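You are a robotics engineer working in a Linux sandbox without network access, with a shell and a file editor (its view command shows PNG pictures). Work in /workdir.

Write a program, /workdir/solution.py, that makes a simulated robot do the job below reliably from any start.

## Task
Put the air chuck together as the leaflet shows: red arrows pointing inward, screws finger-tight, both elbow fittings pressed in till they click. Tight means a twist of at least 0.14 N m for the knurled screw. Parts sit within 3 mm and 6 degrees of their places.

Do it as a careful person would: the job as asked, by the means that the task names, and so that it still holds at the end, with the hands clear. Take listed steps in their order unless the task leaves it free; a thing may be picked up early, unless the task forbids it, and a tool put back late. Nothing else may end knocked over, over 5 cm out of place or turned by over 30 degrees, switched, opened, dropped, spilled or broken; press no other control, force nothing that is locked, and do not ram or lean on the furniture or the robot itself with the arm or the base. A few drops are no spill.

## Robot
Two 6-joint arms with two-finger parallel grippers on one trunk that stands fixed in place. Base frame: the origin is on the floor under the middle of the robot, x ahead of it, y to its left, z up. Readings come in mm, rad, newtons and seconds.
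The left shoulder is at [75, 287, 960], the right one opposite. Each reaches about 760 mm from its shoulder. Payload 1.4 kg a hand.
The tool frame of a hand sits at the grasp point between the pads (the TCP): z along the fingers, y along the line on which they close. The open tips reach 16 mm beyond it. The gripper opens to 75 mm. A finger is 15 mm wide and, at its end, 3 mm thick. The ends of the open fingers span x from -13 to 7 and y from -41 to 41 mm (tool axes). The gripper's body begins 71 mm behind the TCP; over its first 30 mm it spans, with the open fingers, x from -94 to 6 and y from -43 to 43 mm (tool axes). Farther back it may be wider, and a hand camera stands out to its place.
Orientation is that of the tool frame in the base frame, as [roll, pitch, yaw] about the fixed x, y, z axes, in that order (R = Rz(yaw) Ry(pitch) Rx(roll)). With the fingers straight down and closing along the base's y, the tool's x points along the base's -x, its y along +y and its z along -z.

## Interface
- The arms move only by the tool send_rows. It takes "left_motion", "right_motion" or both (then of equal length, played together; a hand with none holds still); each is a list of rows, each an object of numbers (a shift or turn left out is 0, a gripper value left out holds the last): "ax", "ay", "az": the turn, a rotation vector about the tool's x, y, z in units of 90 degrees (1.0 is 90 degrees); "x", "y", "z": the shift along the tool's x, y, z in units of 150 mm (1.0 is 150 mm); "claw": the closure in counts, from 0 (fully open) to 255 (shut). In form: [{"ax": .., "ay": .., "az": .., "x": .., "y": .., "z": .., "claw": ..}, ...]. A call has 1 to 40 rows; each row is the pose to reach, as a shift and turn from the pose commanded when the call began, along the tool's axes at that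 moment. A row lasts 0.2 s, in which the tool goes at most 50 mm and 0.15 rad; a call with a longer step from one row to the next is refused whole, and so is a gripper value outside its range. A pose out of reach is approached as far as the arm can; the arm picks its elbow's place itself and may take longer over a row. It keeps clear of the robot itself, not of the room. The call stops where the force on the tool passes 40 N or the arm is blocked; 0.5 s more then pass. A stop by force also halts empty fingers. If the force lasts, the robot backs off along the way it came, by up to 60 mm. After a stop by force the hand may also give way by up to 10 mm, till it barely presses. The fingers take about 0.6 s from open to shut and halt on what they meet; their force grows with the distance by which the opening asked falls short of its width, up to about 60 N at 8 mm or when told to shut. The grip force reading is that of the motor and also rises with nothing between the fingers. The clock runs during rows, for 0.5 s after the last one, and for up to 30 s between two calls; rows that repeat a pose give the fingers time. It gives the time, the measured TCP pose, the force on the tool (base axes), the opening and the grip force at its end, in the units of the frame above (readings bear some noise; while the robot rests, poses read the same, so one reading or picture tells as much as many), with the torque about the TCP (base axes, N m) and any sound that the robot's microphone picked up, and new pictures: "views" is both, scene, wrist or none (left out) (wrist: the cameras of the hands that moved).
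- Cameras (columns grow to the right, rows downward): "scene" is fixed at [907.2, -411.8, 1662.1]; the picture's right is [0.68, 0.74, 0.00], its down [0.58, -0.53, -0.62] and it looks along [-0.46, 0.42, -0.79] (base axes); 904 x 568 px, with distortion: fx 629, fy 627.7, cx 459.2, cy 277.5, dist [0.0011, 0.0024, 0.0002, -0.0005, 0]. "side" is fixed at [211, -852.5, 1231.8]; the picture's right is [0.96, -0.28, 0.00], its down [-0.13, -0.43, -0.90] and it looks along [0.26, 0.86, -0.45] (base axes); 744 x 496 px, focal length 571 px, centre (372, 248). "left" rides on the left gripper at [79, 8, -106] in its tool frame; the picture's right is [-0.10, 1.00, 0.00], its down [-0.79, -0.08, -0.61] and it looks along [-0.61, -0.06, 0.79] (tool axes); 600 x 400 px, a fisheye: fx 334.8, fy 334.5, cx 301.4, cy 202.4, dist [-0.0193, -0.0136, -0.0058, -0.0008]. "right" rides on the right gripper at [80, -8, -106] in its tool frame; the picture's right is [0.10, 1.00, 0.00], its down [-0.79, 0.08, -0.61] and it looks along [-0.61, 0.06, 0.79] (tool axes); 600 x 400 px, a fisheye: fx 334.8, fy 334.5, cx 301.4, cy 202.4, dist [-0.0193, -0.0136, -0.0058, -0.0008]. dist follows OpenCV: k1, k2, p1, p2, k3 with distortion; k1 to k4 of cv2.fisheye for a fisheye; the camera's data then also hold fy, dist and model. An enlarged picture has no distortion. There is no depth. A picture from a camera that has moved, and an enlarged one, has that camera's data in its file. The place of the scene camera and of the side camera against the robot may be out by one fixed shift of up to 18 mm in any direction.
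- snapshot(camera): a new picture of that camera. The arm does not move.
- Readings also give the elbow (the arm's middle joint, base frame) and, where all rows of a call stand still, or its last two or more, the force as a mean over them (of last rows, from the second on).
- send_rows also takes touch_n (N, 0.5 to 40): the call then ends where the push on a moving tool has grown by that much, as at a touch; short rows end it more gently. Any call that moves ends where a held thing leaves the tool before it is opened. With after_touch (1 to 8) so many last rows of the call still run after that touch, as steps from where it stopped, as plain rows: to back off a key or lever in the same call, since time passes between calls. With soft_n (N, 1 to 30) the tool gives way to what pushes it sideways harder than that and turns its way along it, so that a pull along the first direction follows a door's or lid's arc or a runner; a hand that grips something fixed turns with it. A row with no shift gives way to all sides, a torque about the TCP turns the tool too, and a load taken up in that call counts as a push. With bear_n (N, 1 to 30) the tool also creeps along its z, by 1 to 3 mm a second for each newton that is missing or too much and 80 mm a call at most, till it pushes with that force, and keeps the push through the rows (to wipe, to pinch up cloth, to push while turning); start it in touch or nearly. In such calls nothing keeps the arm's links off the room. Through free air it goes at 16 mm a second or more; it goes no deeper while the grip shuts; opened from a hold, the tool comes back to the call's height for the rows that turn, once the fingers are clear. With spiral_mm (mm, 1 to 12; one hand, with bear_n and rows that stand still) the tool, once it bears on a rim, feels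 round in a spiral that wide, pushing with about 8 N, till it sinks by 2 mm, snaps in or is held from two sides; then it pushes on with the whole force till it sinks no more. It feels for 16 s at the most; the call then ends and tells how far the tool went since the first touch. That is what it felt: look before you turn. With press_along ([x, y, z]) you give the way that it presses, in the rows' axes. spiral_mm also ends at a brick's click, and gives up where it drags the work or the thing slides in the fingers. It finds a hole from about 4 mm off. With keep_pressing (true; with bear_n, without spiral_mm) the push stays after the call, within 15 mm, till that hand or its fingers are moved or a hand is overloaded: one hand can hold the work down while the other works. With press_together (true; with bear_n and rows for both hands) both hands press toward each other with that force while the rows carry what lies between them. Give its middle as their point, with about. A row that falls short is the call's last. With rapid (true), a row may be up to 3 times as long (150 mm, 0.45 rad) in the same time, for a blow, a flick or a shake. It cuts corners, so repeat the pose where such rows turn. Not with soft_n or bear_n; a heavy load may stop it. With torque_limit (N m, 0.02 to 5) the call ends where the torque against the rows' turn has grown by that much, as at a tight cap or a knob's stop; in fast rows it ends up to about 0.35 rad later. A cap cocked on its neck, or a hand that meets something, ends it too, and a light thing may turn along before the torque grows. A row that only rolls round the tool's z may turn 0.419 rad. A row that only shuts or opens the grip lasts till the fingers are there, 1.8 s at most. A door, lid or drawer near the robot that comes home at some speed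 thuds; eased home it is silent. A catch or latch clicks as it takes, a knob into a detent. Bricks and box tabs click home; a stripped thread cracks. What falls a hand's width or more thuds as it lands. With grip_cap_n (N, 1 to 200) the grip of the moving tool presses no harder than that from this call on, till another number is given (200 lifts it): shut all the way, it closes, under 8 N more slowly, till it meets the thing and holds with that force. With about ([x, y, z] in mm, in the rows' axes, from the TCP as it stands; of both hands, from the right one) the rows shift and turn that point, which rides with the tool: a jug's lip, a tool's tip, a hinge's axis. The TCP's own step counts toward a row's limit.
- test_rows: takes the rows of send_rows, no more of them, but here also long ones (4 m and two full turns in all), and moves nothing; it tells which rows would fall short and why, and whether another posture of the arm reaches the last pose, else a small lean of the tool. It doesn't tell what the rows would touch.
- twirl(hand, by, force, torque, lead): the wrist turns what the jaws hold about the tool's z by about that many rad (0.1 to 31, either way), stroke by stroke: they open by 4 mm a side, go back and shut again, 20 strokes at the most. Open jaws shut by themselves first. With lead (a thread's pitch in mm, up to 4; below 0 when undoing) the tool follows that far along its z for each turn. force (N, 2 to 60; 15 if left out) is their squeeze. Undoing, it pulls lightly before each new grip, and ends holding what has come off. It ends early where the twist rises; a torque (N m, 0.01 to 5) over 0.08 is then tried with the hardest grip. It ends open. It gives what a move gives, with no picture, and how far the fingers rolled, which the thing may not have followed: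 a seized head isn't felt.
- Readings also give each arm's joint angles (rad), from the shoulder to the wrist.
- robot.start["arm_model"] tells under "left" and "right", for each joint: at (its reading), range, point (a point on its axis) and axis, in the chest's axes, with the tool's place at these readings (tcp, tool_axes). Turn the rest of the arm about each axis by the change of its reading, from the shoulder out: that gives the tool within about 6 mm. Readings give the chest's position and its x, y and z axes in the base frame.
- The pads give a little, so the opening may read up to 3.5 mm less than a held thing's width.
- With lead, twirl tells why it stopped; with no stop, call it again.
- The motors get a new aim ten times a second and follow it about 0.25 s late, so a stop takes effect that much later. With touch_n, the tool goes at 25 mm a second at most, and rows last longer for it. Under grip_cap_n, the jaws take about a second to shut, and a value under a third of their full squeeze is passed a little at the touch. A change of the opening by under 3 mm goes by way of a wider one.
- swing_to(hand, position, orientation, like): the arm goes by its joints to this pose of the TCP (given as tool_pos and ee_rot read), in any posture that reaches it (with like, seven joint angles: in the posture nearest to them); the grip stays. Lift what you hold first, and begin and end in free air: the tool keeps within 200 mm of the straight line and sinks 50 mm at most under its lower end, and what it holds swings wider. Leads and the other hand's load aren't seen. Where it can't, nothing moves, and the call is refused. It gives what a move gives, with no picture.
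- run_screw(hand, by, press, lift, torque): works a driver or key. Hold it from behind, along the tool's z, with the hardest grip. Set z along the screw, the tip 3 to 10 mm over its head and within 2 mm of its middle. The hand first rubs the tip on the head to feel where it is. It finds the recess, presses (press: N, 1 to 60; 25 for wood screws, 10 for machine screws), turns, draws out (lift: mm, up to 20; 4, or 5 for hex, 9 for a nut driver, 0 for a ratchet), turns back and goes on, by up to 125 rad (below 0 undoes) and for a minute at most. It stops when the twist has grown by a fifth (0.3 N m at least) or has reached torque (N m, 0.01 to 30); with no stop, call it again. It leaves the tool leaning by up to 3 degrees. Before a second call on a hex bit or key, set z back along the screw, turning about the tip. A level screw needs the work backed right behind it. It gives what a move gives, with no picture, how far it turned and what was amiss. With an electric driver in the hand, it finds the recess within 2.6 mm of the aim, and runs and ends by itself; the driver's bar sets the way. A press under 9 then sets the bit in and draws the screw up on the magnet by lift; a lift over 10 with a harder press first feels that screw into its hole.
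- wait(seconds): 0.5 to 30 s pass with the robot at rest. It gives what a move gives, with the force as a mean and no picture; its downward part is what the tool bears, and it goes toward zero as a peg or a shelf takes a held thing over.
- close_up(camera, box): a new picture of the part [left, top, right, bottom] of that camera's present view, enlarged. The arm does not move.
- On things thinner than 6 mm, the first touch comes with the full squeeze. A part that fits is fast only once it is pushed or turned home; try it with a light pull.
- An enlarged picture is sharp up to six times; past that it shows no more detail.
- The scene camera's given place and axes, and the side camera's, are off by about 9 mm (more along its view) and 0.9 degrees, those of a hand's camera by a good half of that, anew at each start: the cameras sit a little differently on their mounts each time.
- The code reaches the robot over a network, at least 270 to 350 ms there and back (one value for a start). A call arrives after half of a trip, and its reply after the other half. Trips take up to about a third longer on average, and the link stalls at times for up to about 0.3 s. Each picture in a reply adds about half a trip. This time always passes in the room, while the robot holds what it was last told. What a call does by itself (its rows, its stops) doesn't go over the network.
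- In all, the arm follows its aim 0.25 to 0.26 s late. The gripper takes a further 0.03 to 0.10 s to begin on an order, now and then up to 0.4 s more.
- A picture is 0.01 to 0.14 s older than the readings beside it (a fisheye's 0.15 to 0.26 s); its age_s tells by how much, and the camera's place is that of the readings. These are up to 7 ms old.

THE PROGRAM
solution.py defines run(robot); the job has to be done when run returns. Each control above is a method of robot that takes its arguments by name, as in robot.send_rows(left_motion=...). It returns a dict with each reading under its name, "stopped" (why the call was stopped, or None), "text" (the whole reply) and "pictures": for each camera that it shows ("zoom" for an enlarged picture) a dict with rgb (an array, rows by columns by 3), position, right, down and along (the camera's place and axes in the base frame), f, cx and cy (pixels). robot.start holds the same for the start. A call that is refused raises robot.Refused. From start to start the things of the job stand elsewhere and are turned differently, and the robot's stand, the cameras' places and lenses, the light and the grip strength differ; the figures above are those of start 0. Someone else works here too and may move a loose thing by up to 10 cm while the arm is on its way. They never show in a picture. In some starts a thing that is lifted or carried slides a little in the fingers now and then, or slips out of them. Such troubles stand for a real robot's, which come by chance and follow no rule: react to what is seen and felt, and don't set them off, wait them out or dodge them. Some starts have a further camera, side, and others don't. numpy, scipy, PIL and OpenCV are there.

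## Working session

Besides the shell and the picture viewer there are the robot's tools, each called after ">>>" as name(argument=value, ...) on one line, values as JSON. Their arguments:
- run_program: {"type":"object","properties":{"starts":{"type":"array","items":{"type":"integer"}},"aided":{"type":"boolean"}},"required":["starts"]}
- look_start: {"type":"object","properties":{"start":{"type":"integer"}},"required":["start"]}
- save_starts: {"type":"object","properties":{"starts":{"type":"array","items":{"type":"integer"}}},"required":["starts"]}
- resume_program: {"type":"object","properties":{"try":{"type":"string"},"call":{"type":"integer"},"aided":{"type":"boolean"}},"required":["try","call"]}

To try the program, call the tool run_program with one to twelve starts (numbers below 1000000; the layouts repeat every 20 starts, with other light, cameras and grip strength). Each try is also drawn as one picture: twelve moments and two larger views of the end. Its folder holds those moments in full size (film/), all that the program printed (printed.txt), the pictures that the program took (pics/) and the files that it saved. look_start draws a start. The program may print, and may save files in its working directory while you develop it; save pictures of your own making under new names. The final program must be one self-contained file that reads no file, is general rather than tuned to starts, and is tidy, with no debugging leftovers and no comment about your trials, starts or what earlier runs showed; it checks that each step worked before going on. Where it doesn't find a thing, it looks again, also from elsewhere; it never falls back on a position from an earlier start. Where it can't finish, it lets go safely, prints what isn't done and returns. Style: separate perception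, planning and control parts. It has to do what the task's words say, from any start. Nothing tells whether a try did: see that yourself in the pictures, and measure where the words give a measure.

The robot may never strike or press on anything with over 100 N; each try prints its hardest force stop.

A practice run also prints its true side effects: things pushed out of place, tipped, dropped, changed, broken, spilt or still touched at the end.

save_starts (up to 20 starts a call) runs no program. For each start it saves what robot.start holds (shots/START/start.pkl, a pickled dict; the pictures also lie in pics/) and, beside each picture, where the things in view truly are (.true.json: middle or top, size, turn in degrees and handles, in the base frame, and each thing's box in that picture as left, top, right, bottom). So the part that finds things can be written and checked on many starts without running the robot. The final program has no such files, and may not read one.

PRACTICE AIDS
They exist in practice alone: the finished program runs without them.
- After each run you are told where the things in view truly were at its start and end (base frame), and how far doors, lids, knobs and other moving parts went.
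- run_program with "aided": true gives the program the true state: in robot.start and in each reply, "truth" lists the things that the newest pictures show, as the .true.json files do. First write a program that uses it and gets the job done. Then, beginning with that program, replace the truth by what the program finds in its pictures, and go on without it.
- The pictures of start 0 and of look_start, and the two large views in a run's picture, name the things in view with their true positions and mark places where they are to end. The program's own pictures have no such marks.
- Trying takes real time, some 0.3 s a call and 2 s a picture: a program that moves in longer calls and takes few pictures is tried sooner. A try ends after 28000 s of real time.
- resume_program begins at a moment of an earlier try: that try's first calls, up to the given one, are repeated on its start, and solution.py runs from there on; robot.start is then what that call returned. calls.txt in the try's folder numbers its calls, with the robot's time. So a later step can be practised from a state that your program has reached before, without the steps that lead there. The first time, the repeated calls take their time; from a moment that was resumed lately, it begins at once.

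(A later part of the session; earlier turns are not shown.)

```bash
cd /workdir && cat src/d_shapes.py src/e_kinds.py
```

```text
# ======================================================================================
# Perception: the parts as the leaflet draws them
# ======================================================================================


def shades(rgb):
    return np.sqrt(rgb + 4) * 16


def greenness(rgb):
    r, g, b = np.moveaxis(rgb, -1, 0)
    return np.clip((g - np.maximum(r, b)) / (g + 12) * 500, 0, 90)[..., None]


def redness(rgb):
    r, g, b = np.moveaxis(rgb, -1, 0)
    return np.clip(((r - 1.6 * g) / (r + 12) + np.minimum(b - 0.8 * g, 0) / (r + 12) * 2) * 300, 0, 90)[..., None]


def is_green(rgb):
    return greenness(rgb)[..., 0] > 30


def is_red(rgb):
    return redness(rgb)[..., 0] > 20


def is_yellow(rgb):
    return (rgb[..., 1] > 1.35 * rgb[..., 2] + 4) & (rgb[..., 0] > 0.9 * rgb[..., 1])


def is_dark(rgb):
    return rgb.max(-1) < 0.75 * np.median(rgb.max(-1))


def is_grey(rgb):
    return rgb.min(-1) > 0.75 * rgb.max(-1) - 3


def is_white(rgb):
    return is_grey(rgb) & (rgb.min(-1) > 0.95 * np.median(rgb.max(-1)))


class Shape:
    """Edges that show in a picture, and the solid that hides what lies behind it."""

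    cue = staticmethod(shades)

    def __init__(self, middle, radius):
        self.middle, self.radius = np.array(middle, float), radius
        self.curves = []

    def add(self, P, D, weight=1.0, thick=0.0):
        """Points and directions of an edge; with thick, of the core of a round rod, whose two flanks show."""
        self.curves.append((P, np.broadcast_to(D, P.shape), np.full(len(P), weight), thick))

    def circle(self, r, z, at=(0, 0), n=16, keep=None, T=np.eye(4), **options):
        a = (np.arange(n) + 0.5) * 2 * np.pi / n
        P = np.c_[at[0] + r * np.cos(a), at[1] + r * np.sin(a), np.full(n, z)]
        kept = slice(None) if keep is None else keep(P[:, 0], P[:, 1])
        self.add(apply(T, P[kept]), np.c_[-np.sin(a), np.cos(a), np.zeros(n)][kept] @ T[:3, :3].T, **options)

    def line(self, a, b, n=6, weight=1.0, thick=0.0):
        a, b = np.array(a, float), np.array(b, float)
        self.add(np.linspace(a, b, n + 2)[1:-1], unit(b - a), weight, thick)

    def outline(self, corners, gap=2.0, weight=1.0):
        corners = np.array(corners, float)
        for a, b in zip(corners, np.roll(corners, -1, axis=0)):
            self.line(a, b, max(int(norm(b - a) / gap + 0.37), 1), weight)

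    def column(self, r, low, high, at=(0, 0), n=4):
        self.line((*at, low), (*at, high), n, thick=r)

    def distance(self, x, y, z):
        """About how far points lie outside of the solid."""
        return np.full(np.shape(x), 99.0)

    def edges(self, eye):
        edges = []
        for P, D, W, thick in self.curves:
            if not thick:
                edges.append((P, D, W))
                continue
            way = eye - P
            way -= D * np.sum(way * D, 1, keepdims=True)
            far = np.maximum(np.linalg.norm(way, axis=1, keepdims=True), thick)
            toward, aside = way * (thick / far) ** 2, np.cross(D, way) * thick / far * np.sqrt(1 - (thick / far) ** 2)
            edges += [(P + toward + aside, D, W), (P + toward - aside, D, W)]
        return [np.concatenate(e) for e in zip(*edges)]


def brick(side, z, low, high, chamfer=0.0):
    """Distance from an upright prism; side is the distance from its wall."""
    end = np.maximum(z - high, low - z)
    return np.maximum(np.maximum(side, end), (side + end + chamfer) * 0.707)


def well(side, z, top, chamfer, bottom=-999.0):
    """Depth inside an upright hole with a chamfered mouth."""
    return np.minimum(np.maximum(-side, (z - top + chamfer - side) * 0.707), z - bottom)


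def oblong(x, y, half_x, half_y):
    a, b = np.abs(x) - half_x, np.abs(y) - half_y
    return np.maximum(np.maximum(a, b), (a + b) * 0.707)


def rectangle(x0, x1, y0, y1, z):
    return np.array([[x0, y0, z], [x1, y0, z], [x1, y1, z], [x0, y1, z]], float)


def facing(P, D, inward, eye):
    """Edge directions turned so that the solid lies on the side to which their picture normal points."""
    return D * np.sign(np.sum(np.cross(D, eye - P) * inward, 1))[:, None]


class Body(Shape):
    """The fixed chuck body. Origin: the middle of its top face; x points away from the manifold."""

    SCREW_HOLES = [(x, y) for x in (42.43, -42.43) for y in (42.43, -42.43)]
    POCKETS = [28 * np.array([np.cos(a * DEG), np.sin(a * DEG)]) for a in (0, 120, 240)]
    PORTS = [(-106.0, 25.0), (-106.0, -25.0)]
    FLOOR, NOTCH, STEP, MANIFOLD, PLATE, BENCH = -44.2, -12.0, -6.0, -30.0, -52.0, -64.0

    def __init__(self):
        super().__init__((-20, 0, -25), 165)
        for r, z in ((49.9, -1), (50.9, 0)):
            self.circle(r, z, n=90, keep=lambda x, y: np.abs(x) > 10)
        for r, z in ((69.5, 0), (70.5, -1), (75.4, -6.1), (76, -6.7)):
            self.circle(r, z, n=110)
        self.column(76, self.PLATE, -7, n=10)
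        for at in self.SCREW_HOLES:
            self.circle(5.8, 0, at)
            self.circle(5, -0.8, at)
        for at in self.POCKETS:
            self.circle(9.25, self.FLOOR, at, 20)
            self.circle(8.25, self.FLOOR - 1, at, 20)
        for at in self.PORTS:
            self.circle(5, self.MANIFOLD, at)
            self.circle(4.25, self.MANIFOLD - 0.75, at)
        for a in (1, -1):
            self.column(3, 0, 6.8, (64 * a, 0))
            self.circle(1.8, 8, (64 * a, 0), 8)
            for z in (0, self.NOTCH):
                self.line((-8.25, 68 * a, z), (8.25, 68 * a, z))
            for x in (8.25, -8.25):
                for z in (0, self.NOTCH):
                    self.line((x, 52 * a, z), (x, 68 * a, z))
                for y in (49.2, 68):
                    self.line((x, y * a, -1), (x, y * a, self.NOTCH), 4)
            self.line((-126, 45 * a, -30.1), (-80, 45 * a, -30.1), 14)
            self.line((-126, 103.6 * a, -51.7), (90, 103.6 * a, -51.7), 30, 0.3)
        for x in (-130, -76.4):
            self.line((x, -41, -30.1), (x, 41, -30.1), 20)
        for x in (-134.6, 98.3):
            self.line((x, -95, -51.7), (x, 95, -51.7), 30, 0.3)

    def distance(self, x, y, z):
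        r, ax, ay = np.hypot(x, y), np.abs(x), np.abs(y)
        d = np.minimum(brick(r - 70.5, z, -70, 0, 1), brick(r - 76, z, -70, -6.1, 0.6))
        d = np.maximum(d, well(r - 49.9, z, 0, 1, self.FLOOR))
        d = np.maximum(d, well(np.maximum(ax - 8.25, ay - 68), z, 0, 0, self.NOTCH))
        d = np.maximum(d, well(np.hypot(ax - 42.43, ay - 42.43) - 5, z, 0, 0.8, -12))
        pocket = np.minimum(np.hypot(x - 28, y), np.hypot(x + 14, ay - 24.25)) - 8.25
        d = np.maximum(d, np.minimum(well(pocket, z, self.FLOOR, 1, -49), self.FLOOR + 1 - z))
        manifold = np.maximum(brick(oblong(x + 103.2, y, 26, 44.2), z, -70, self.MANIFOLD),
                              well(np.hypot(x + 106, ay - 25) - 4.25, z, self.MANIFOLD, 0.75, -45))
        plate = np.maximum(brick(oblong(x + 18, y, 116, 103), z, -70, self.PLATE), 60 - r)
        return np.minimum.reduce([d, manifold, plate, brick(np.hypot(ax - 64, y) - 3, z, -5, 8, 1.2)])


class Spring(Shape):
    """Origin: the middle of its foot. Only its outline is used, in the green cue."""

    cue = staticmethod(greenness)

    def __init__(self):
        super().__init__((0, 0, 10), 13)
        self.column(7.55, 2, 18, n=14)
        for z in (1.8, 18.2):
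            self.circle(6.45, z, n=32, thick=1.2)

    def edges(self, eye):
        P, D, W = super().edges(eye)
        outline = (D[:, 2] > 0.5) | ((np.hypot(P[:, 0], P[:, 1]) > 6.45) & (np.abs(P[:, 2] - 10) > 8.2))
        return P[outline], facing(P, D, self.middle - P, eye)[outline], W[outline]

    def distance(self, x, y, z):
        return brick(np.hypot(x, y) - 7.6, z, 0.6, 19.4, 1)


class Piston(Shape):
    """Origin: the middle of its underside."""

    def __init__(self):
        super().__init__((0, 0, 8), 51)
        for r, z, n in ((49.5, 1.4, 90), (49.5, 5.2, 90), (48.7, 6, 90), (23, 6, 44), (23, 16.2, 44), (22.2, 17, 44),
                        (14.7, 17, 28), (13.9, 16.2, 28)):
            self.circle(r, z, n=n)
        self.column(23, 6, 16)

    def distance(self, x, y, z):
        r = np.hypot(x, y)
        return np.maximum(np.minimum(brick(r - 49.5, z, 0.5, 6, 0.8), brick(r - 23, z, 0.5, 17, 0.8)),
                          well(r - 13.9, z, 17, 0.8))


class Slide(Shape):
    """Origin: the middle of its underside; the arrow points along -x."""

    def __init__(self):
        super().__init__((0, 0, 6), 28)
        self.outline(rectangle(-26, 26, -8, 8, 12))
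        self.outline(rectangle(-21, 26, -8, 8, 0))
        self.outline([(-21.7, 0, 12.5), (-2.1, 4.9, 12.5), (-2.1, -4.9, 12.5)], 1.2)
        self.line((-26, -8, 4.2), (-26, 8, 4.2), 7)
        for y in (8, -8):
            self.line((26, y, 0), (26, y, 12), 5)
            self.line((-26, y, 4.2), (-26, y, 12), 4)
            self.line((-21, y, 0), (-26, y, 4.2), 3)

    def distance(self, x, y, z):
        return np.maximum(brick(oblong(x, y, 26, 8), z, 0, 12), (-21 - x) * 0.643 - z * 0.766)


class Ring(Shape):
    """Origin: the middle of its underside."""

    cue = staticmethod(redness)

    def __init__(self):
        super().__init__((0, 0, 3), 77)
        for r in (76.5, 71.7):
            for z in (0, 6):
                self.circle(r, z, n=120)

    def edges(self, eye):
        P, D, W = super().edges(eye)
        way, out = eye - P, P[:, :2] * np.sign(np.hypot(P[:, 0], P[:, 1]) - 74)[:, None]
        outline = np.sum(way[:, :2] * out, 1) * way[:, 2] * (P[:, 2] - 3) < 0
        return P[outline], facing(P, D, np.c_[-out / 74, 1 - P[:, 2] / 3], eye)[outline], W[outline]

    def distance(self, x, y, z):
        return brick(np.abs(np.hypot(x, y) - 74.1) - 2.4, z, 0, 6)


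class Cover(Shape):
    """Origin: the middle of its underside; the dowel holes lie on x."""

    def __init__(self):
        super().__init__((0, 0, 5), 76)
        for r, z, n in ((75, 0.8, 110), (75, 9, 110), (74, 10, 110), (22.8, 10, 40), (22, 9.2, 40), (22, 0.6, 40)):
            self.circle(r, z, n=n)
        for wider, z in ((0.8, 10), (0, 9.2)):
            for at in Body.SCREW_HOLES:
                self.circle(5.5 + wider, z, at)
            for x in (64, -64):
                self.circle(3.25 + wider, z, (x, 0), 12)
        for yaw in (0, 90, 180, 270):
            for e, z in ((0.8, 10), (0, 9.2), (0, 5)):
                self.outline(apply(flat(0, 0, 0, yaw), rectangle(29.75 - e, 54.25 + e, -6.25 - e, 6.25 + e, z)), 2.5)

    def distance(self, x, y, z):
        r, ax, ay = np.hypot(x, y), np.abs(x), np.abs(y)
        holes = np.minimum.reduce([r - 22, np.hypot(ax - 42.43, ay - 42.43) - 5.5, np.hypot(ax - 64, y) - 3.25])
        pockets = np.maximum(np.abs(np.maximum(ax, ay) - 42) - 12.25, np.minimum(ax, ay) - 6.25)
        return np.maximum.reduce([brick(r - 75, z, 0, 10, 1), well(holes, z, 10, 0.8), well(pockets, z, 10, 0.8, 5)])


class Screw(Shape):
    """Origin: the middle of its tip."""

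    SHANK, TOP = 17.0, 30.0

    def __init__(self):
        super().__init__((0, 0, 20), 21)
        self.circle(9.7, self.TOP, n=40)
        self.circle(9.7, self.SHANK + 0.3, n=40)
        self.column(9.75, self.SHANK + 1, self.TOP - 1, n=10)
        self.column(4.8, 1, self.SHANK, n=12)
        self.circle(4.3, 0.3, n=16, weight=0.3)

    def distance(self, x, y, z):
        r = np.hypot(x, y)
        return np.minimum(brick(r - 9.7, z, self.SHANK + 0.3, self.TOP), brick(r - 4.7, z, 0.3, 20, 0.6))


class Block(Shape):
    """Origin: the middle of its underside; the ridge runs along x."""

    def __init__(self):
        super().__init__((0, 0, 11.5), 18)
        self.outline(rectangle(-11.9, 11.9, -6, 6, 0.2), 1.5)
        self.outline(rectangle(-11.9, 11.9, -3.1, 3.1, 22.9), 1.5)
        for y in (1, -1):
            self.line((-11.9, 6 * y, 18.8), (11.9, 6 * y, 18.8), 14)
            for x in (11.9, -11.9):
                self.line((x, 6 * y, 1), (x, 6 * y, 18.8), 10)
                self.line((x, 6 * y, 18.8), (x, 3.1 * y, 22.9), 3)

    def distance(self, x, y, z):
        return np.maximum(brick(oblong(x, y, 11.9, 6), z, 0.2, 22.9), (np.abs(y) - 6) * 0.816 + (z - 18.8) * 0.577)


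class Elbow(Shape):
    """Origin: the middle of the shoulder over its stem; the blue collar points along -x."""

    STEM = 11.0

    def __init__(self):
        super().__init__((-3, 0, 10), 23)
        for r, z in ((7, 0.3), (7, 22), (5, 24)):
            self.circle(r, z, n=24)
        self.column(7, 1, 22, n=14)
        self.column(4, 1 - self.STEM, 0, n=8)
        self.line((-7, 0, 16), (-16, 0, 16), 7, thick=6)
        for r, out in ((5.9, 15.7), (5.2, 16.2), (5.1, 18.5), (3.3, 18.5)):
            self.circle(r, out, n=18, T=pose((0, 0, 16), rot([0, -np.pi / 2, 0])))

    def distance(self, x, y, z):
        r, around = np.hypot(x, y), np.hypot(y, z - 16)
        return np.minimum.reduce([brick(r - 7, z - 24, -40, 0, 2).clip(0.3 - z), brick(r - 4, z, -self.STEM, 5),
                                  brick(around - 6, -x, 0, 15.9), brick(around - 5.1, -x, 0, 18.5)])


class Group(Shape):
    """Several shapes, each with its pose, as one."""

    def __init__(self, members):
        super().__init__(members[0][0].middle, members[0][0].radius)
        self.members = members

    def edges(self, eye):
        parts = [(T, *shape.edges(apply(inv(T), eye))) for shape, T in self.members]
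        return [np.concatenate(e) for e in zip(*[(apply(T, P), D @ T[:3, :3].T, W) for T, P, D, W in parts])]

    def distance(self, x, y, z):
        P = np.stack([x, y, z], -1)
        return np.min([shape.distance(*np.moveaxis(apply(inv(T), P), -1, 0)) for shape, T in self.members], axis=0)


class Gripper(Shape):
    """A gripper at some opening, in its tool frame: a solid a little too big, and points on its hull."""

    def __init__(self, width):
        super().__init__((-20, 0, -50), 135)
        self.width = width

    @staticmethod
    def back_edge(z):
        return np.interp(-z, [-16, 22, 36, 44], [-5, -41, -65, -94])

    @staticmethod
    def thickness(z):
        return np.interp(-z, [-16, 10, 57], [3.0, 8.5, 27])

    def distance(self, x, y, z):
        out = np.abs(y) - self.width / 2
        finger = np.maximum.reduce([z - 16, -110 - z, x - 7, (self.back_edge(z) - x) * 0.7, -out, out - self.thickness(z)])
        return np.minimum(finger, brick(oblong(x + 44, y, 50, 50), z, -170, -68)) - 1.5

    def hull(self, mount):
        P = []
        for z in np.r_[np.arange(16, -30, -2.5), np.arange(-30, -72, -7)]:
            for x in np.linspace(7, self.back_edge(z), 6):
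                for out in (self.width / 2, self.width / 2 + self.thickness(z)):
                    P += [(x, out, z), (x, -out, z)]
        body = np.mgrid[-94:7:20, -46:47:23, -131:-70:30].reshape(3, -1).T
        camera = apply(mount, np.mgrid[-20:21:10, -18:19:18, -26:5:15].reshape(3, -1).T)
        stalk = np.linspace([10, 0, -120], mount[:3, 3] - 12 * mount[:3, 2], 8)
        return np.vstack([P, body, camera, stalk])


class Fingertips(Shape):
    """The outline of both fingers as their own camera sees it, in the tool frame."""

    LINES = [((7, 2.9, 15), (7, 6.1, -3), 14), ((7, 6.9, -10), (7, 19.6, -40), 16), ((7, 0, 16), (7, 2.4, 16), 4)]
    BACK = [((5, 0, 16), (-3, 0, 16.45), 8), ((-10.2, 0.28, 12), (-22.5, 0.48, -2), 12),
            ((-24.5, 0.66, -5), (-40.7, 1.87, -22), 12)]

    def __init__(self, width):
        super().__init__((0, 0, 0), 0)
        for a, b, n in self.LINES + (self.BACK if width > 30 else []):
            for side in (1, -1):
                self.line(*((np.array([a, b]) + [0, width / 2, 0]) * [1, side, 1]), n)


class Slab(Shape):
    """Everything below z = 0."""

    def __init__(self):
        super().__init__((0, 0, 0), 3000)

    def distance(self, x, y, z):
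        return z


# ======================================================================================
# The kinds of part: how each is recognised, held and seated
# ======================================================================================

TRAY, RAILS = Body.BENCH + 18, Body.BENCH + 14


class Hold:
    """Where the fingertips go on an upright part, their heading, and its width between them.

    short is how far above its seat the part must be let go, because the fingers are in the way.
    """

    def __init__(self, point, heading, width, short=0.0):
        self.point, self.heading, self.width, self.short = np.array(point, float), heading, width, short
        self.opening = width + 11


class Kind:
    """colour shows at the marks; period is the turn (degrees) after which it looks the same, 0 if it is round.

    level is the height at which it is laid out, depth how far it sinks into its seat, and play how far off it may
    come down on that (mm). weight and squeeze are in N.
    """

    def __init__(self, name, shape, colour, marks, period, level, holds, depth, play, weight, squeeze=200):
        self.name, self.shape, self.colour, self.marks = name, shape, colour, np.array(marks, float)
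        self.period, self.level, self.holds = period, level, holds
        self.depth, self.play, self.weight, self.squeeze = depth, play, weight, squeeze

    @property
    def big(self):
        return self.shape.radius > 40

    def likenesses(self):
        """Turns about its axis that leave the part as it is."""
        return [flat(0, 0, 0, yaw) for yaw in np.arange(0, 360, self.period or 10)]


SPRING = Kind('spring', Spring(), is_green, [(0, 0, 10)], 0, TRAY, [Hold((0, 0, 13), 0, 16)], 4.8, 0.45, 0.1, 25)
PISTON = Kind('piston', Piston(), is_yellow, [(30, 0, 6), (-30, 0, 6)], 0, Body.BENCH, [Hold((0, 0, 11), 0, 46)],
              29, 0.6, 2.0)
SLIDE = Kind('slide', Slide(), is_red, [(-9, 0, 12.5)], 360, TRAY,
             [Hold((-4, 0, 6), 0, 16), Hold((-5, 0, 6), 180, 16), Hold((0, 0, 7.5), 90, 52, 7), Hold((0, 0, 7.5), -90, 52, 7)],
             12, 0.15, 0.5)
RING = Kind('ring', Ring(), is_red, [(74, 0, 6), (-74, 0, 6), (0, 74, 6), (0, -74, 6)], 0, RAILS,
            [Hold((0, y, 4), 0, 4.8, 4.5) for y in (74.1, -74.1)], 6, 0.7, 0.2, 40)
COVER = Kind('cover', Cover(), is_dark, [(25, 25, 10), (-25, -25, 10)], 180, RAILS,
             [Hold(yawed(h) @ [0, y, 4.5], h, 55) for h in range(-90, 90, 10) for y in (47.5, -47.5)], 8, 0.4, 4.0)
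SCREW = Kind('screw', Screw(), is_dark, [(0, 0, 28)], 0, TRAY - 12, [Hold((0, 0, 22), 0, 20)], 17, 0.4, 0.3)
BLOCK = Kind('block', Block(), is_grey, [(0, 0, 22)], 180, TRAY, [Hold((0, 0, 11), 0, 12), Hold((0, 0, 11), 90, 24)],
             5, 0.4, 0.4)
ELBOW = Kind('elbow', Elbow(), is_white, [(0, 0, 22)], 360, TRAY, [Hold((0, 0, 9), 0, 14)], 11, 0.35, 0.1)
KINDS = [SPRING, SLIDE, RING, PISTON, COVER, SCREW, ELBOW, BLOCK]


class Thing:
    """One part and where it was last seen."""

    def __init__(self, kind, T, share=0.0):
        self.kind, self.T, self.share = kind, T, share
        self.doubt = np.eye(3) * 9.0

    @property
    def middle(self):
        return apply(self.T, self.kind.shape.middle)

    @property
    def solid(self):
        return self.kind.shape, self.T

    def update(self, fit, eye):
        """Takes in a new sighting, which says little about the distance from its camera."""
        seen = apply(fit.T, self.kind.shape.middle)
        error, ray = seen - self.middle, unit(seen - eye)
        doubt = 0.1 * np.eye(3) + np.outer(ray, ray) * (0.3 + 0.12 * norm(seen - eye) / self.kind.shape.radius) ** 2
        before = self.doubt + np.eye(3) * (0.4 if norm(np.cross(error, ray)) < 5 else 100)
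        gain = before @ np.linalg.inv(before + doubt)
        self.T, self.doubt, self.share = shifted(fit.T, gain @ error - error), before - gain @ before, fit.share


# ======================================================================================
# Perception: finding loose parts
# ======================================================================================


def scan(view, kind, rest, area, others=(), keep=6, alone=True):
    """Likely poses of a kind within area (x0, x1, y0, y1); rest is how it would lie at x = y = 0.

    With alone, only patches of its colour that are not much larger than itself are tried.
    """
    shape, step, tile = kind.shape, 4.0 if kind.big else 1.5, 120 if kind.big else 48
    scale = view.scale(np.array([(area[0] + area[1]) / 2, (area[2] + area[3]) / 2, rest[2, 3]]))
    gate = kind.colour(cv2.blur(view.rgb, (3, 3)).astype(np.float32)).astype(np.uint8)
    if alone and not kind.big:
        _, labels, stats, _ = cv2.connectedComponentsWithStats(gate)
        gate[(stats[:, 2:4].max(1) > 70 * scale)[labels]] = 0
    gate = cv2.dilate(gate, np.ones((2 * int(scale * step) + 3,) * 2))
    side = np.arange(-tile / 2, tile / 2, step)
    shifts, scored = level_grid(side, side), []
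    period = kind.period if tilt_of(rest) < 10 else 360
    turn = 20 if kind.big else 12
    for centre in level_grid(*(np.arange(a + tile / 2, b + tile / 2, tile) for a, b in (area[:2], area[2:]))):
        for yaw in np.arange(0, period or 1, turn):
            T = flat(*centre, yaw) @ rest
            uv = view.project(apply(T, kind.marks) + shifts[:, None])
            at = np.clip(uv, 0, view.size - 1).astype(int)
            marked = shifts[(view.contains(uv) & (gate[at[..., 1], at[..., 0]] > 0)).mean(1) >= 0.5]
            if len(marked):
                score = score_places(view, shape, T, marked, step, others)
                scored += [(score[i], shifted(T, marked[i])) for i in np.argsort(-score)[:40:4] if score[i] > 0.06]
    return distinct(scored, shape.radius, keep, turn=181)


def refine(view, kind, T, others=(), span=3.0, turn=10, height=2.0):
    """The best fit of a resting thing near the pose T."""
    yaws = np.arange(-turn, turn + 1, 5) if kind.period or tilt_of(T) > 10 else [0]
    starts = search_shape(view, kind.shape, T, span, yaws, 2.0 if kind.big else 1.0, others)
    fits = [fit_shape(view, kind.shape, S, prior_about(S, pose(S[:3, 3]), [6, 6, height], [0.7, 0.7, 8]),
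                      4 if kind.big else 2, others) for S in starts]
    return max(fits, key=lambda fit: fit.share)


def level_solid(z):
    """A table top at height z, as a solid."""
    return Slab(), pose((0, 0, z))


def prior_about(T, frame, shift, turn):
    """Information on the pose T, from standard deviations along and about the axes of another frame."""
    X = inv(frame) @ T
    R = X[:3, :3]
    carry = np.block([[R, np.cross(X[:3, 3], R.T).T], [np.zeros((3, 3)), R]])
    return carry.T @ spread(shift, turn) @ carry
```

```bash
cd /workdir && cat src/e_plan.py src/f_hand.py
```

```text
# ======================================================================================
# Planning: grips, clearances, view points and paths
# ======================================================================================

FINGERTIP = np.array([3.0, 0.0, 16.0])


def clearance(points, solids, enough=30.0):
    """The least distance of points from (shape, pose) solids, up to enough."""
    least = enough
    for shape, T in solids:
        P = apply(inv(T), points)
        P = P[np.linalg.norm(P - shape.middle, axis=1) < shape.radius + least]
        if len(P):
            least = min(least, float(shape.distance(*P.T).min()))
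    return least


def arm_balls(model, q, width):
    """Centres and radii of balls that cover an arm from its elbow to its fingertips."""
    T, P, _ = model.linkage.frames(q + model.values[:6])
    w = width / 2
    hand = [(0, w, 5), (0, -w, 5), (-15, w, -25), (-15, -w, -25), (-40, 30, -65), (-40, -30, -65), (-44, 0, -100),
            (-44, 0, -145), (85, 0, -112), (35, 0, -118)]
    centres = np.vstack([apply(T, hand), P[4], np.linspace(P[3], P[2], 5)])
    return centres, np.array([14, 14, 28, 28, 48, 48, 62, 50, 32, 25, 50, 50, 45, 45, 45, 50])


def balls_gap(a, b):
    return float(np.min(np.linalg.norm(a[0][:, None] - b[0], axis=2) - a[1][:, None] - b[1]))


def grip_pose(hold, tilt):
    """The tool's pose in the part's frame."""
    R = tool_turn(hold.heading, tilt)
    return pose(hold.point - R @ FINGERTIP, R)


class Move:
    """How one arm takes a part from the pose start to the pose goal with one grip."""

    def __init__(self, score, side, hold, grip, start, goal, spare):
        self.score, self.side, self.hold, self.grip = score, side, hold, grip
        self.start, self.goal, self.spare = start, goal, spare


def best_stance(model, hull, grip, poses, lifts, solids, wanted):
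    """Of the part's poses, the one that leaves the gripping hand most room: (score, clearance, pose)."""
    best = (-np.inf, 0, None)
    for T in poses:
        tools = [shifted(T @ grip, UP * lift) for lift in lifts]
        room = model.room(tools[0])
        room = min(room, model.room(tools[-1])) if room > 0.02 else room
        ease = 0.6 * np.tanh(room / 0.25)
        if room > 0.02 and ease + 1 > best[0]:
            gap = min(clearance(apply(tool, hull), solids, 2 * wanted) for tool in tools[:-1])
            if gap > 0.3:
                best = max(best, (ease + np.tanh(gap / wanted), gap, T), key=lambda b: b[0])
    return best


def plan_move(side, model, kind, start, goals, grips, near_start, near_goal, rise):
    """The best Move among grips, (hold, tool pose) pairs, or None."""
    best, hulls = None, {}
    starts = [start @ turn for turn in kind.likenesses()]
    for hold, grip in grips:
        if hold.width not in hulls:
            hulls[hold.width] = [Gripper(w).hull(model.mount) for w in (hold.opening, hold.width + 3.2)]
        wide, narrow = hulls[hold.width]
        at_goal, gap, goal = best_stance(model, narrow, grip, goals, (hold.short, hold.short + 12, rise), near_goal, 3)
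        if goal is None or (best and at_goal + 1.6 < best.score):
            continue
        at_start, _, first = best_stance(model, wide, grip, starts, (0, 15, 30), near_start, 3)
        score = at_goal + at_start - 0.4 * grip[2, 0] ** 2
        if first is not None and (not best or score > best.score):
            best = Move(score, side, hold, grip, first, goal, np.clip(0.6 + gap, 1.6, 4))
    return best


def usual_grips(kind):
    return [(hold, grip_pose(hold, tilt)) for hold in kind.holds for tilt in np.arange(0, 53, 2 if kind is SPRING else 4)]


def look_pose(model, target, distance, heading, elevation, above=15):
    """The tool pose whose camera sees the target that many degrees above the picture's middle."""
    R = tool_turn(heading, 52.3 + above - elevation)
    way = yawed(heading) @ [np.cos(elevation * DEG), 0, -np.sin(elevation * DEG)]
    return pose(target - distance * way - R @ model.mount[:3, 3], R)


def plan_look(model, shape, T, solids, other_arm, other_eye=None, shunned=()):
    """The tool pose from which most of a part shows, if given then across another camera's line of sight."""
    target, best = apply(T, shape.middle), (0, None)
    hull = Gripper(75).hull(model.mount)[::3]
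    for distance in (210, 260, 320):
        for heading in range(-105, 106, 15):
            for elevation in (18, 28, 38, 48, 58, 68):
                tool = look_pose(model, target, distance, heading, elevation)
                eye = (tool @ model.mount)[:3, 3]
                merit = (260 / distance) ** 0.4 * (1 + elevation / 150)
                if other_eye is not None:
                    merit *= norm(np.cross(unit(eye - target), unit(other_eye - target)))
                if merit < best[0] or model.room(tool) < 0.04 or any(norm(eye - e) < 70 for e in shunned):
                    continue
                balls = arm_balls(model, model.joints(tool), 75)
                if balls_gap(balls, other_arm) < 20 or clearance(apply(tool, hull), solids) < 25:
                    continue
                P = shape.edges(apply(inv(T), eye))[0]
                P = apply(T, P[::1 + len(P) // 80])
                own = unhidden(eye, P, [(shape, T)])
                shown = unhidden(eye, P[own], [*solids, (Gripper(75), tool)]).sum() / max(own.sum(), 1)
                best = max(best, (merit * shown, tool), key=lambda b: b[0])
    return best[1]


def within_limits(q):
    return np.clip(q, JOINT_LOW + 0.01, JOINT_HIGH - 0.01)


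def plan_path(model, q0, q1, points, solids):
    """Joint angles from q0 to q1: up, across and down, no higher than it takes to keep points clear."""
    def gap(q):
        return clearance(apply(model.tool(q), points), solids)

    def at_height(q, z):
        T = model.tool(q)
        return within_limits(model.joints(shifted(T, UP * (z - T[2, 3]))))

    A, B = model.tool(q0), model.tool(q1)
    n = int(max(norm(A[:3, 3] - B[:3, 3]) / 20, np.abs(q1 - q0).max() / 0.1)) + 2
    ends = [min(gap(q) - 1, 15) for q in (q0, q1)]
    wanted = np.minimum(np.minimum(ends[0] + 2 * np.arange(n), ends[1] + 2 * np.arange(n)[::-1]), 15)
    for lift in (0, 15, 30, 50, 75, 100, 130):
        heights = np.maximum(np.linspace(A[2, 3], B[2, 3], n), min(A[2, 3], B[2, 3]) + lift)
        if lift > abs(A[2, 3] - B[2, 3]):
            heights[:] = heights.max()
        across = [at_height(q, z) for q, z in zip(np.linspace(q0, q1, n), heights)]
        if all(gap(q) >= least for q, least in zip(across, wanted)):
            break
    up = [at_height(q0, z) for z in np.arange(A[2, 3], heights[0] - 1, 8)]
    down = [at_height(q1, z) for z in np.arange(B[2, 3], heights[-1] - 1, 8)][::-1]
    return np.array([q0, *up[1:], *across, *down[:-1], q1])

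# ======================================================================================
# Control: one arm with its gripper and camera
# ======================================================================================


class Failure(Exception):
    """A step did not work."""


def claw_for(width):
    return float(np.clip(255 * (1 - width / 75), 0, 255))


def read_pose(reply, side):
    return pose(reply[side + '_tool_pos'], Rotation.from_euler('xyz', reply[side + '_ee_rot']).as_matrix())


def camera_pose(picture):
    axes = np.array([picture['right'], picture['down'], picture['along']]).T
    return pose(picture['position'], Rotation.from_matrix(axes).as_matrix())


def row_length(A, B):
    """The step between two poses, as a share of a long row."""
    d = untwist(inv(A) @ B)
    return max(norm(d[:3]) / 44, norm(d[3:]) / 0.135)


class Hand:
    """Sends joint aims as rows. The aims lead the joints by what their friction and the load take."""

    STIFFNESS = np.array([80.0, 80, 80, 10, 10, 10])
    FRICTION = np.array([5.0, 17, 10, 8, 11, 8]) * 1e-3

    def __init__(self, robot, side):
        self.robot, self.side, self.other = robot, side, None
        picture = robot.start['pictures'][side]
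        self.lens = {k: picture[k] for k in ('f', 'fy', 'cx', 'cy', 'dist')}
        self.frame = np.array(picture['rgb'].shape[1::-1])
        self.model = ArmModel(side, inv(read_pose(robot.start, side)) @ camera_pose(picture))
        self.linkage = self.model.linkage
        self.take(robot.start)
        self.aim = self.linkage.inverse(read_pose(robot.start, side))
        self.leads = np.outer([-1, 1], self.FRICTION)
        self.way = np.zeros(6)
        self.fix = np.eye(4)
        self.load = None

    def take(self, reply):
        """Joint angles from the coarse joint readings and the finer pose reading together."""
        q, read = np.delete(reply[self.side + '_joint angles'], 2), read_pose(reply, self.side)
        T = self.linkage.forward(q)
        J, W = self.linkage.jacobian(q, T[:3, 3]), spread(0.08, 0.07)
        error = np.r_[read[:3, 3] - T[:3, 3], rotvec(read @ inv(T))]
        self.q = q + np.linalg.solve(J.T @ W @ J + np.eye(6) / 0.0007 ** 2, J.T @ W @ error)
        self.width = reply[self.side + '_grip_width']

    @property
    def strain(self):
        return self.aim - self.q

    @property
    def T(self):
        """The tool's pose: the arm's model, with the correction from the last sight of the chuck."""
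        return self.fix @ self.model.tool(self.q, self.strain)

    @property
    def camera(self):
        return self.T @ self.model.mount

    @property
    def carried(self):
        """The pose of the part in the fingers; load holds it in the tool's frame."""
        return self.T @ self.load.T

    @property
    def solids(self):
        return [(Gripper(self.width), self.T)] + ([(self.load.kind.shape, self.carried)] if self.load else [])

    @property
    def balls(self):
        return arm_balls(self.model, self.q, self.width)

    def joints(self, T, strain=None):
        return self.model.joints(inv(self.fix) @ T, self.strain if strain is None else strain)

    def play(self, aims, width=None, **options):
        """Runs joint aims, one a row unless a step is too long. Raises Failure where the arm stops short."""
        rows = []
        for a, b in zip([self.aim, *aims], aims):
            n = int(row_length(self.linkage.forward(a), self.linkage.forward(b)) * 1.02) + 1
            rows += list(np.linspace(a, b, n + 1)[1:])
        for first in range(0, len(rows), 40):
            base, motion = inv(self.linkage.forward(self.aim)), []
            for q in rows[first:first + 40]:
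                step = untwist(base @ self.linkage.forward(q)) / np.repeat([150, np.pi / 2], 3)
                motion.append(dict(zip(('x', 'y', 'z', 'ax', 'ay', 'az'), map(float, step))))
                if width is not None:
                    motion[-1]['claw'] = claw_for(width)
            reply = self.robot.send_rows(**{self.side + '_motion': motion}, **options)
            self.take(reply)
            self.other.take(reply)
            self.aim = np.array(q)
            if reply['stopped'] or 'out of reach' in reply:
                say('STOP', reply['text'][:700])  #DBG
                self.aim, self.way = self.q.copy(), np.zeros(6)
                raise Failure(f'the {self.side} arm stopped short')
        return reply

    def effort(self, q, force, point, torque=(0, 0, 0)):
        """The lead with which the tool exerts a force (N) at a point of its own frame, and a torque (N m)."""
        J = self.linkage.jacobian(q, apply(self.linkage.forward(q), point))
        return (J[:3].T @ force / 1000 + J[3:].T @ torque) / self.STIFFNESS

    def lead(self, q, way):
        """The lead that bears the load and takes the share way of each joint's friction."""
        lead = self.leads.mean(0) + way * (self.leads[1] - self.leads[0]) / 2
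        return lead + self.effort(q, UP * self.load.kind.weight, self.load.middle) if self.load else lead

    def resting_lead(self, q, way):
        return self.lead(q, np.where(way < 0, -1, 1) * [0.65, 0.35, 0.35, 0.35, 0.4, 0.4])

    def learn(self, target, moved):
        """Corrects the leads of the joints that have just moved by what they fell short."""
        for j in np.flatnonzero(moved):
            k = int(self.way[j] > 0)
            change = np.clip(0.6 * (target[j] - self.q[j]), -0.008, 0.008)
            self.leads[k, j] += change
            self.leads[1 - k, j] += change * (0.5 if 0 < j < 4 else -0.5)
        middle, half = self.leads.mean(0), (self.leads[1] - self.leads[0]) / 2
        half = np.clip(half, 0.3 * self.FRICTION, 1.8 * self.FRICTION)
        self.leads = np.clip(middle, -0.04, 0.04) + np.outer([-1, 1], half)

    def paced(self, path, pace):
        """The path cut into rows that gather speed and lose it gently."""
        poses = [self.linkage.forward(q) for q in path]
        at = np.r_[0, np.cumsum([row_length(A, B) + 1e-6 for A, B in zip(poses, poses[1:])])]
        marks = [0.0]
        while marks[-1] < at[-1]:
            marks.append(marks[-1] + min(pace, 0.12 + 0.8 * marks[-1], 0.03 + 0.4 * (at[-1] - marks[-1])))
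        return np.array([np.interp(marks[1:], at, joint) for joint in np.transpose(path)]).T

    def follow(self, path, width=None, pace=0.85, free=True):
        """Goes along a path of joint angles and comes to rest at its end."""
        last, aims, run = self.q, [], np.zeros(6)
        for q in self.paced([self.q, *path], pace):
            self.way = np.clip(self.way + (q - last) / 0.001, -1, 1)
            run = np.where((q - last) * run < 0, 0, run) + q - last
            aims.append(q + self.lead(q, self.way))
            last = q
        self.play(aims + [aims[-1]] * 2 + [last + self.resting_lead(last, self.way)], width)
        say('   follow', self.side, 'err', (self.q - last) * 1e3, 'way', self.way, 'run', run * 1e3)  #DBG
        if free:
            self.learn(last, np.abs(run) > 0.004)

    def line(self, T, level_first=0.5):
        """Joint angles along a line to the tool pose T, of which the level shift and the turn come first."""
        A, q = self.T, self.joints(T)
        strain = self.resting_lead(q, np.where(np.abs(q - self.q) > 0.004, q - self.q, self.way))
        shift, turn = T[:3, 3] - A[:3, 3], rotvec(T @ inv(A))
        path = []
        for u in np.linspace(0, 1, int(norm(shift) / 4 + norm(turn) / 0.05) + 3)[1:]:
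            v = min(u / level_first, 1)
            B = pose(A[:3, 3] + shift * [v, v, u], rot(turn * v) @ A[:3, :3])
            path.append(within_limits(self.joints(B, self.strain + (strain - self.strain) * v)))
        return path

    def move(self, T, width=None, pace=0.3, free=True):
        self.follow(self.line(T), width, pace, free)

    def rise(self, height, width=None):
        self.move(shifted(self.T, UP * height), width, free=False)

    def nudge(self, step, free=True):
        """Turns only those joints for which step is not zero."""
        moved, target = step != 0, self.q + step
        self.way = np.where(moved, np.sign(step), self.way)
        ramp = [self.q + step * u + self.lead(target, self.way) for u in (0, 0.5, 1, 1, 1)]
        self.play([np.where(moved, aim, self.aim) for aim in ramp + [target + self.resting_lead(target, self.way)]])
        say('   nudge', step * 1e3, 'err', (self.q - target) * 1e3)  #DBG
        self.learn(target, moved & free)

    def relax(self):
        """Takes all pressure off, where the tool is."""
        rest = self.q + self.resting_lead(self.q, self.way)
        self.play([(self.aim + rest) / 2, rest])

    def press(self, point, force, sway=0.0, rounds=2, ahead=0.0):
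        """Pushes a point of the tool straight down, swaying round with a level force so that it finds its way.

        The aim runs ahead mm down with it. Ends still pushing.
        """
        q = self.q
        down = self.joints(shifted(self.T, -UP * ahead)) - self.joints(self.T)
        n, aims = 6 * rounds + 4, []
        for k in range(1, n + 1):
            u, level = min(k / max(3, ahead / 4), 1), sway * min(k / 4, 1) * (k < n - 2)
            F = np.array([level * np.cos(k * np.pi / 3), level * np.sin(k * np.pi / 3), -force * u])
            at = q + down * u
            aims.append(at + self.lead(at, np.tanh(down / 0.004)) + self.effort(at, F, point, UP * F[0] * 0.05))
        return self.play(aims)

    def set_jaws(self, width, force=200):
        return self.play([self.aim] * 2, width, grip_cap_n=force)

    def picture(self, points, margin=6):
        """An enlarged picture that takes in these points."""
        X = apply(inv(self.camera), points)
        r = np.hypot(X[:, 0], X[:, 1])
        angle = np.minimum(np.arctan2(r, X[:, 2]), 1.2)
        bent = angle * np.polyval([*self.lens['dist'][::-1], 1], angle ** 2) / np.maximum(r, 1e-6)
        uv = X[:, :2] * bent[:, None] * [self.lens['f'], self.lens['fy']] + [self.lens['cx'], self.lens['cy']]
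        low, high = np.maximum(uv.min(0) - margin, [90, 0]), np.minimum(uv.max(0) + margin, self.frame - [90, 0])
        if np.any(high - low < 20):
            raise Failure('the place to look at is out of sight')
        return self.robot.close_up(camera=self.side, box=[int(v) for v in (*low, *high)])['pictures']['zoom']
```

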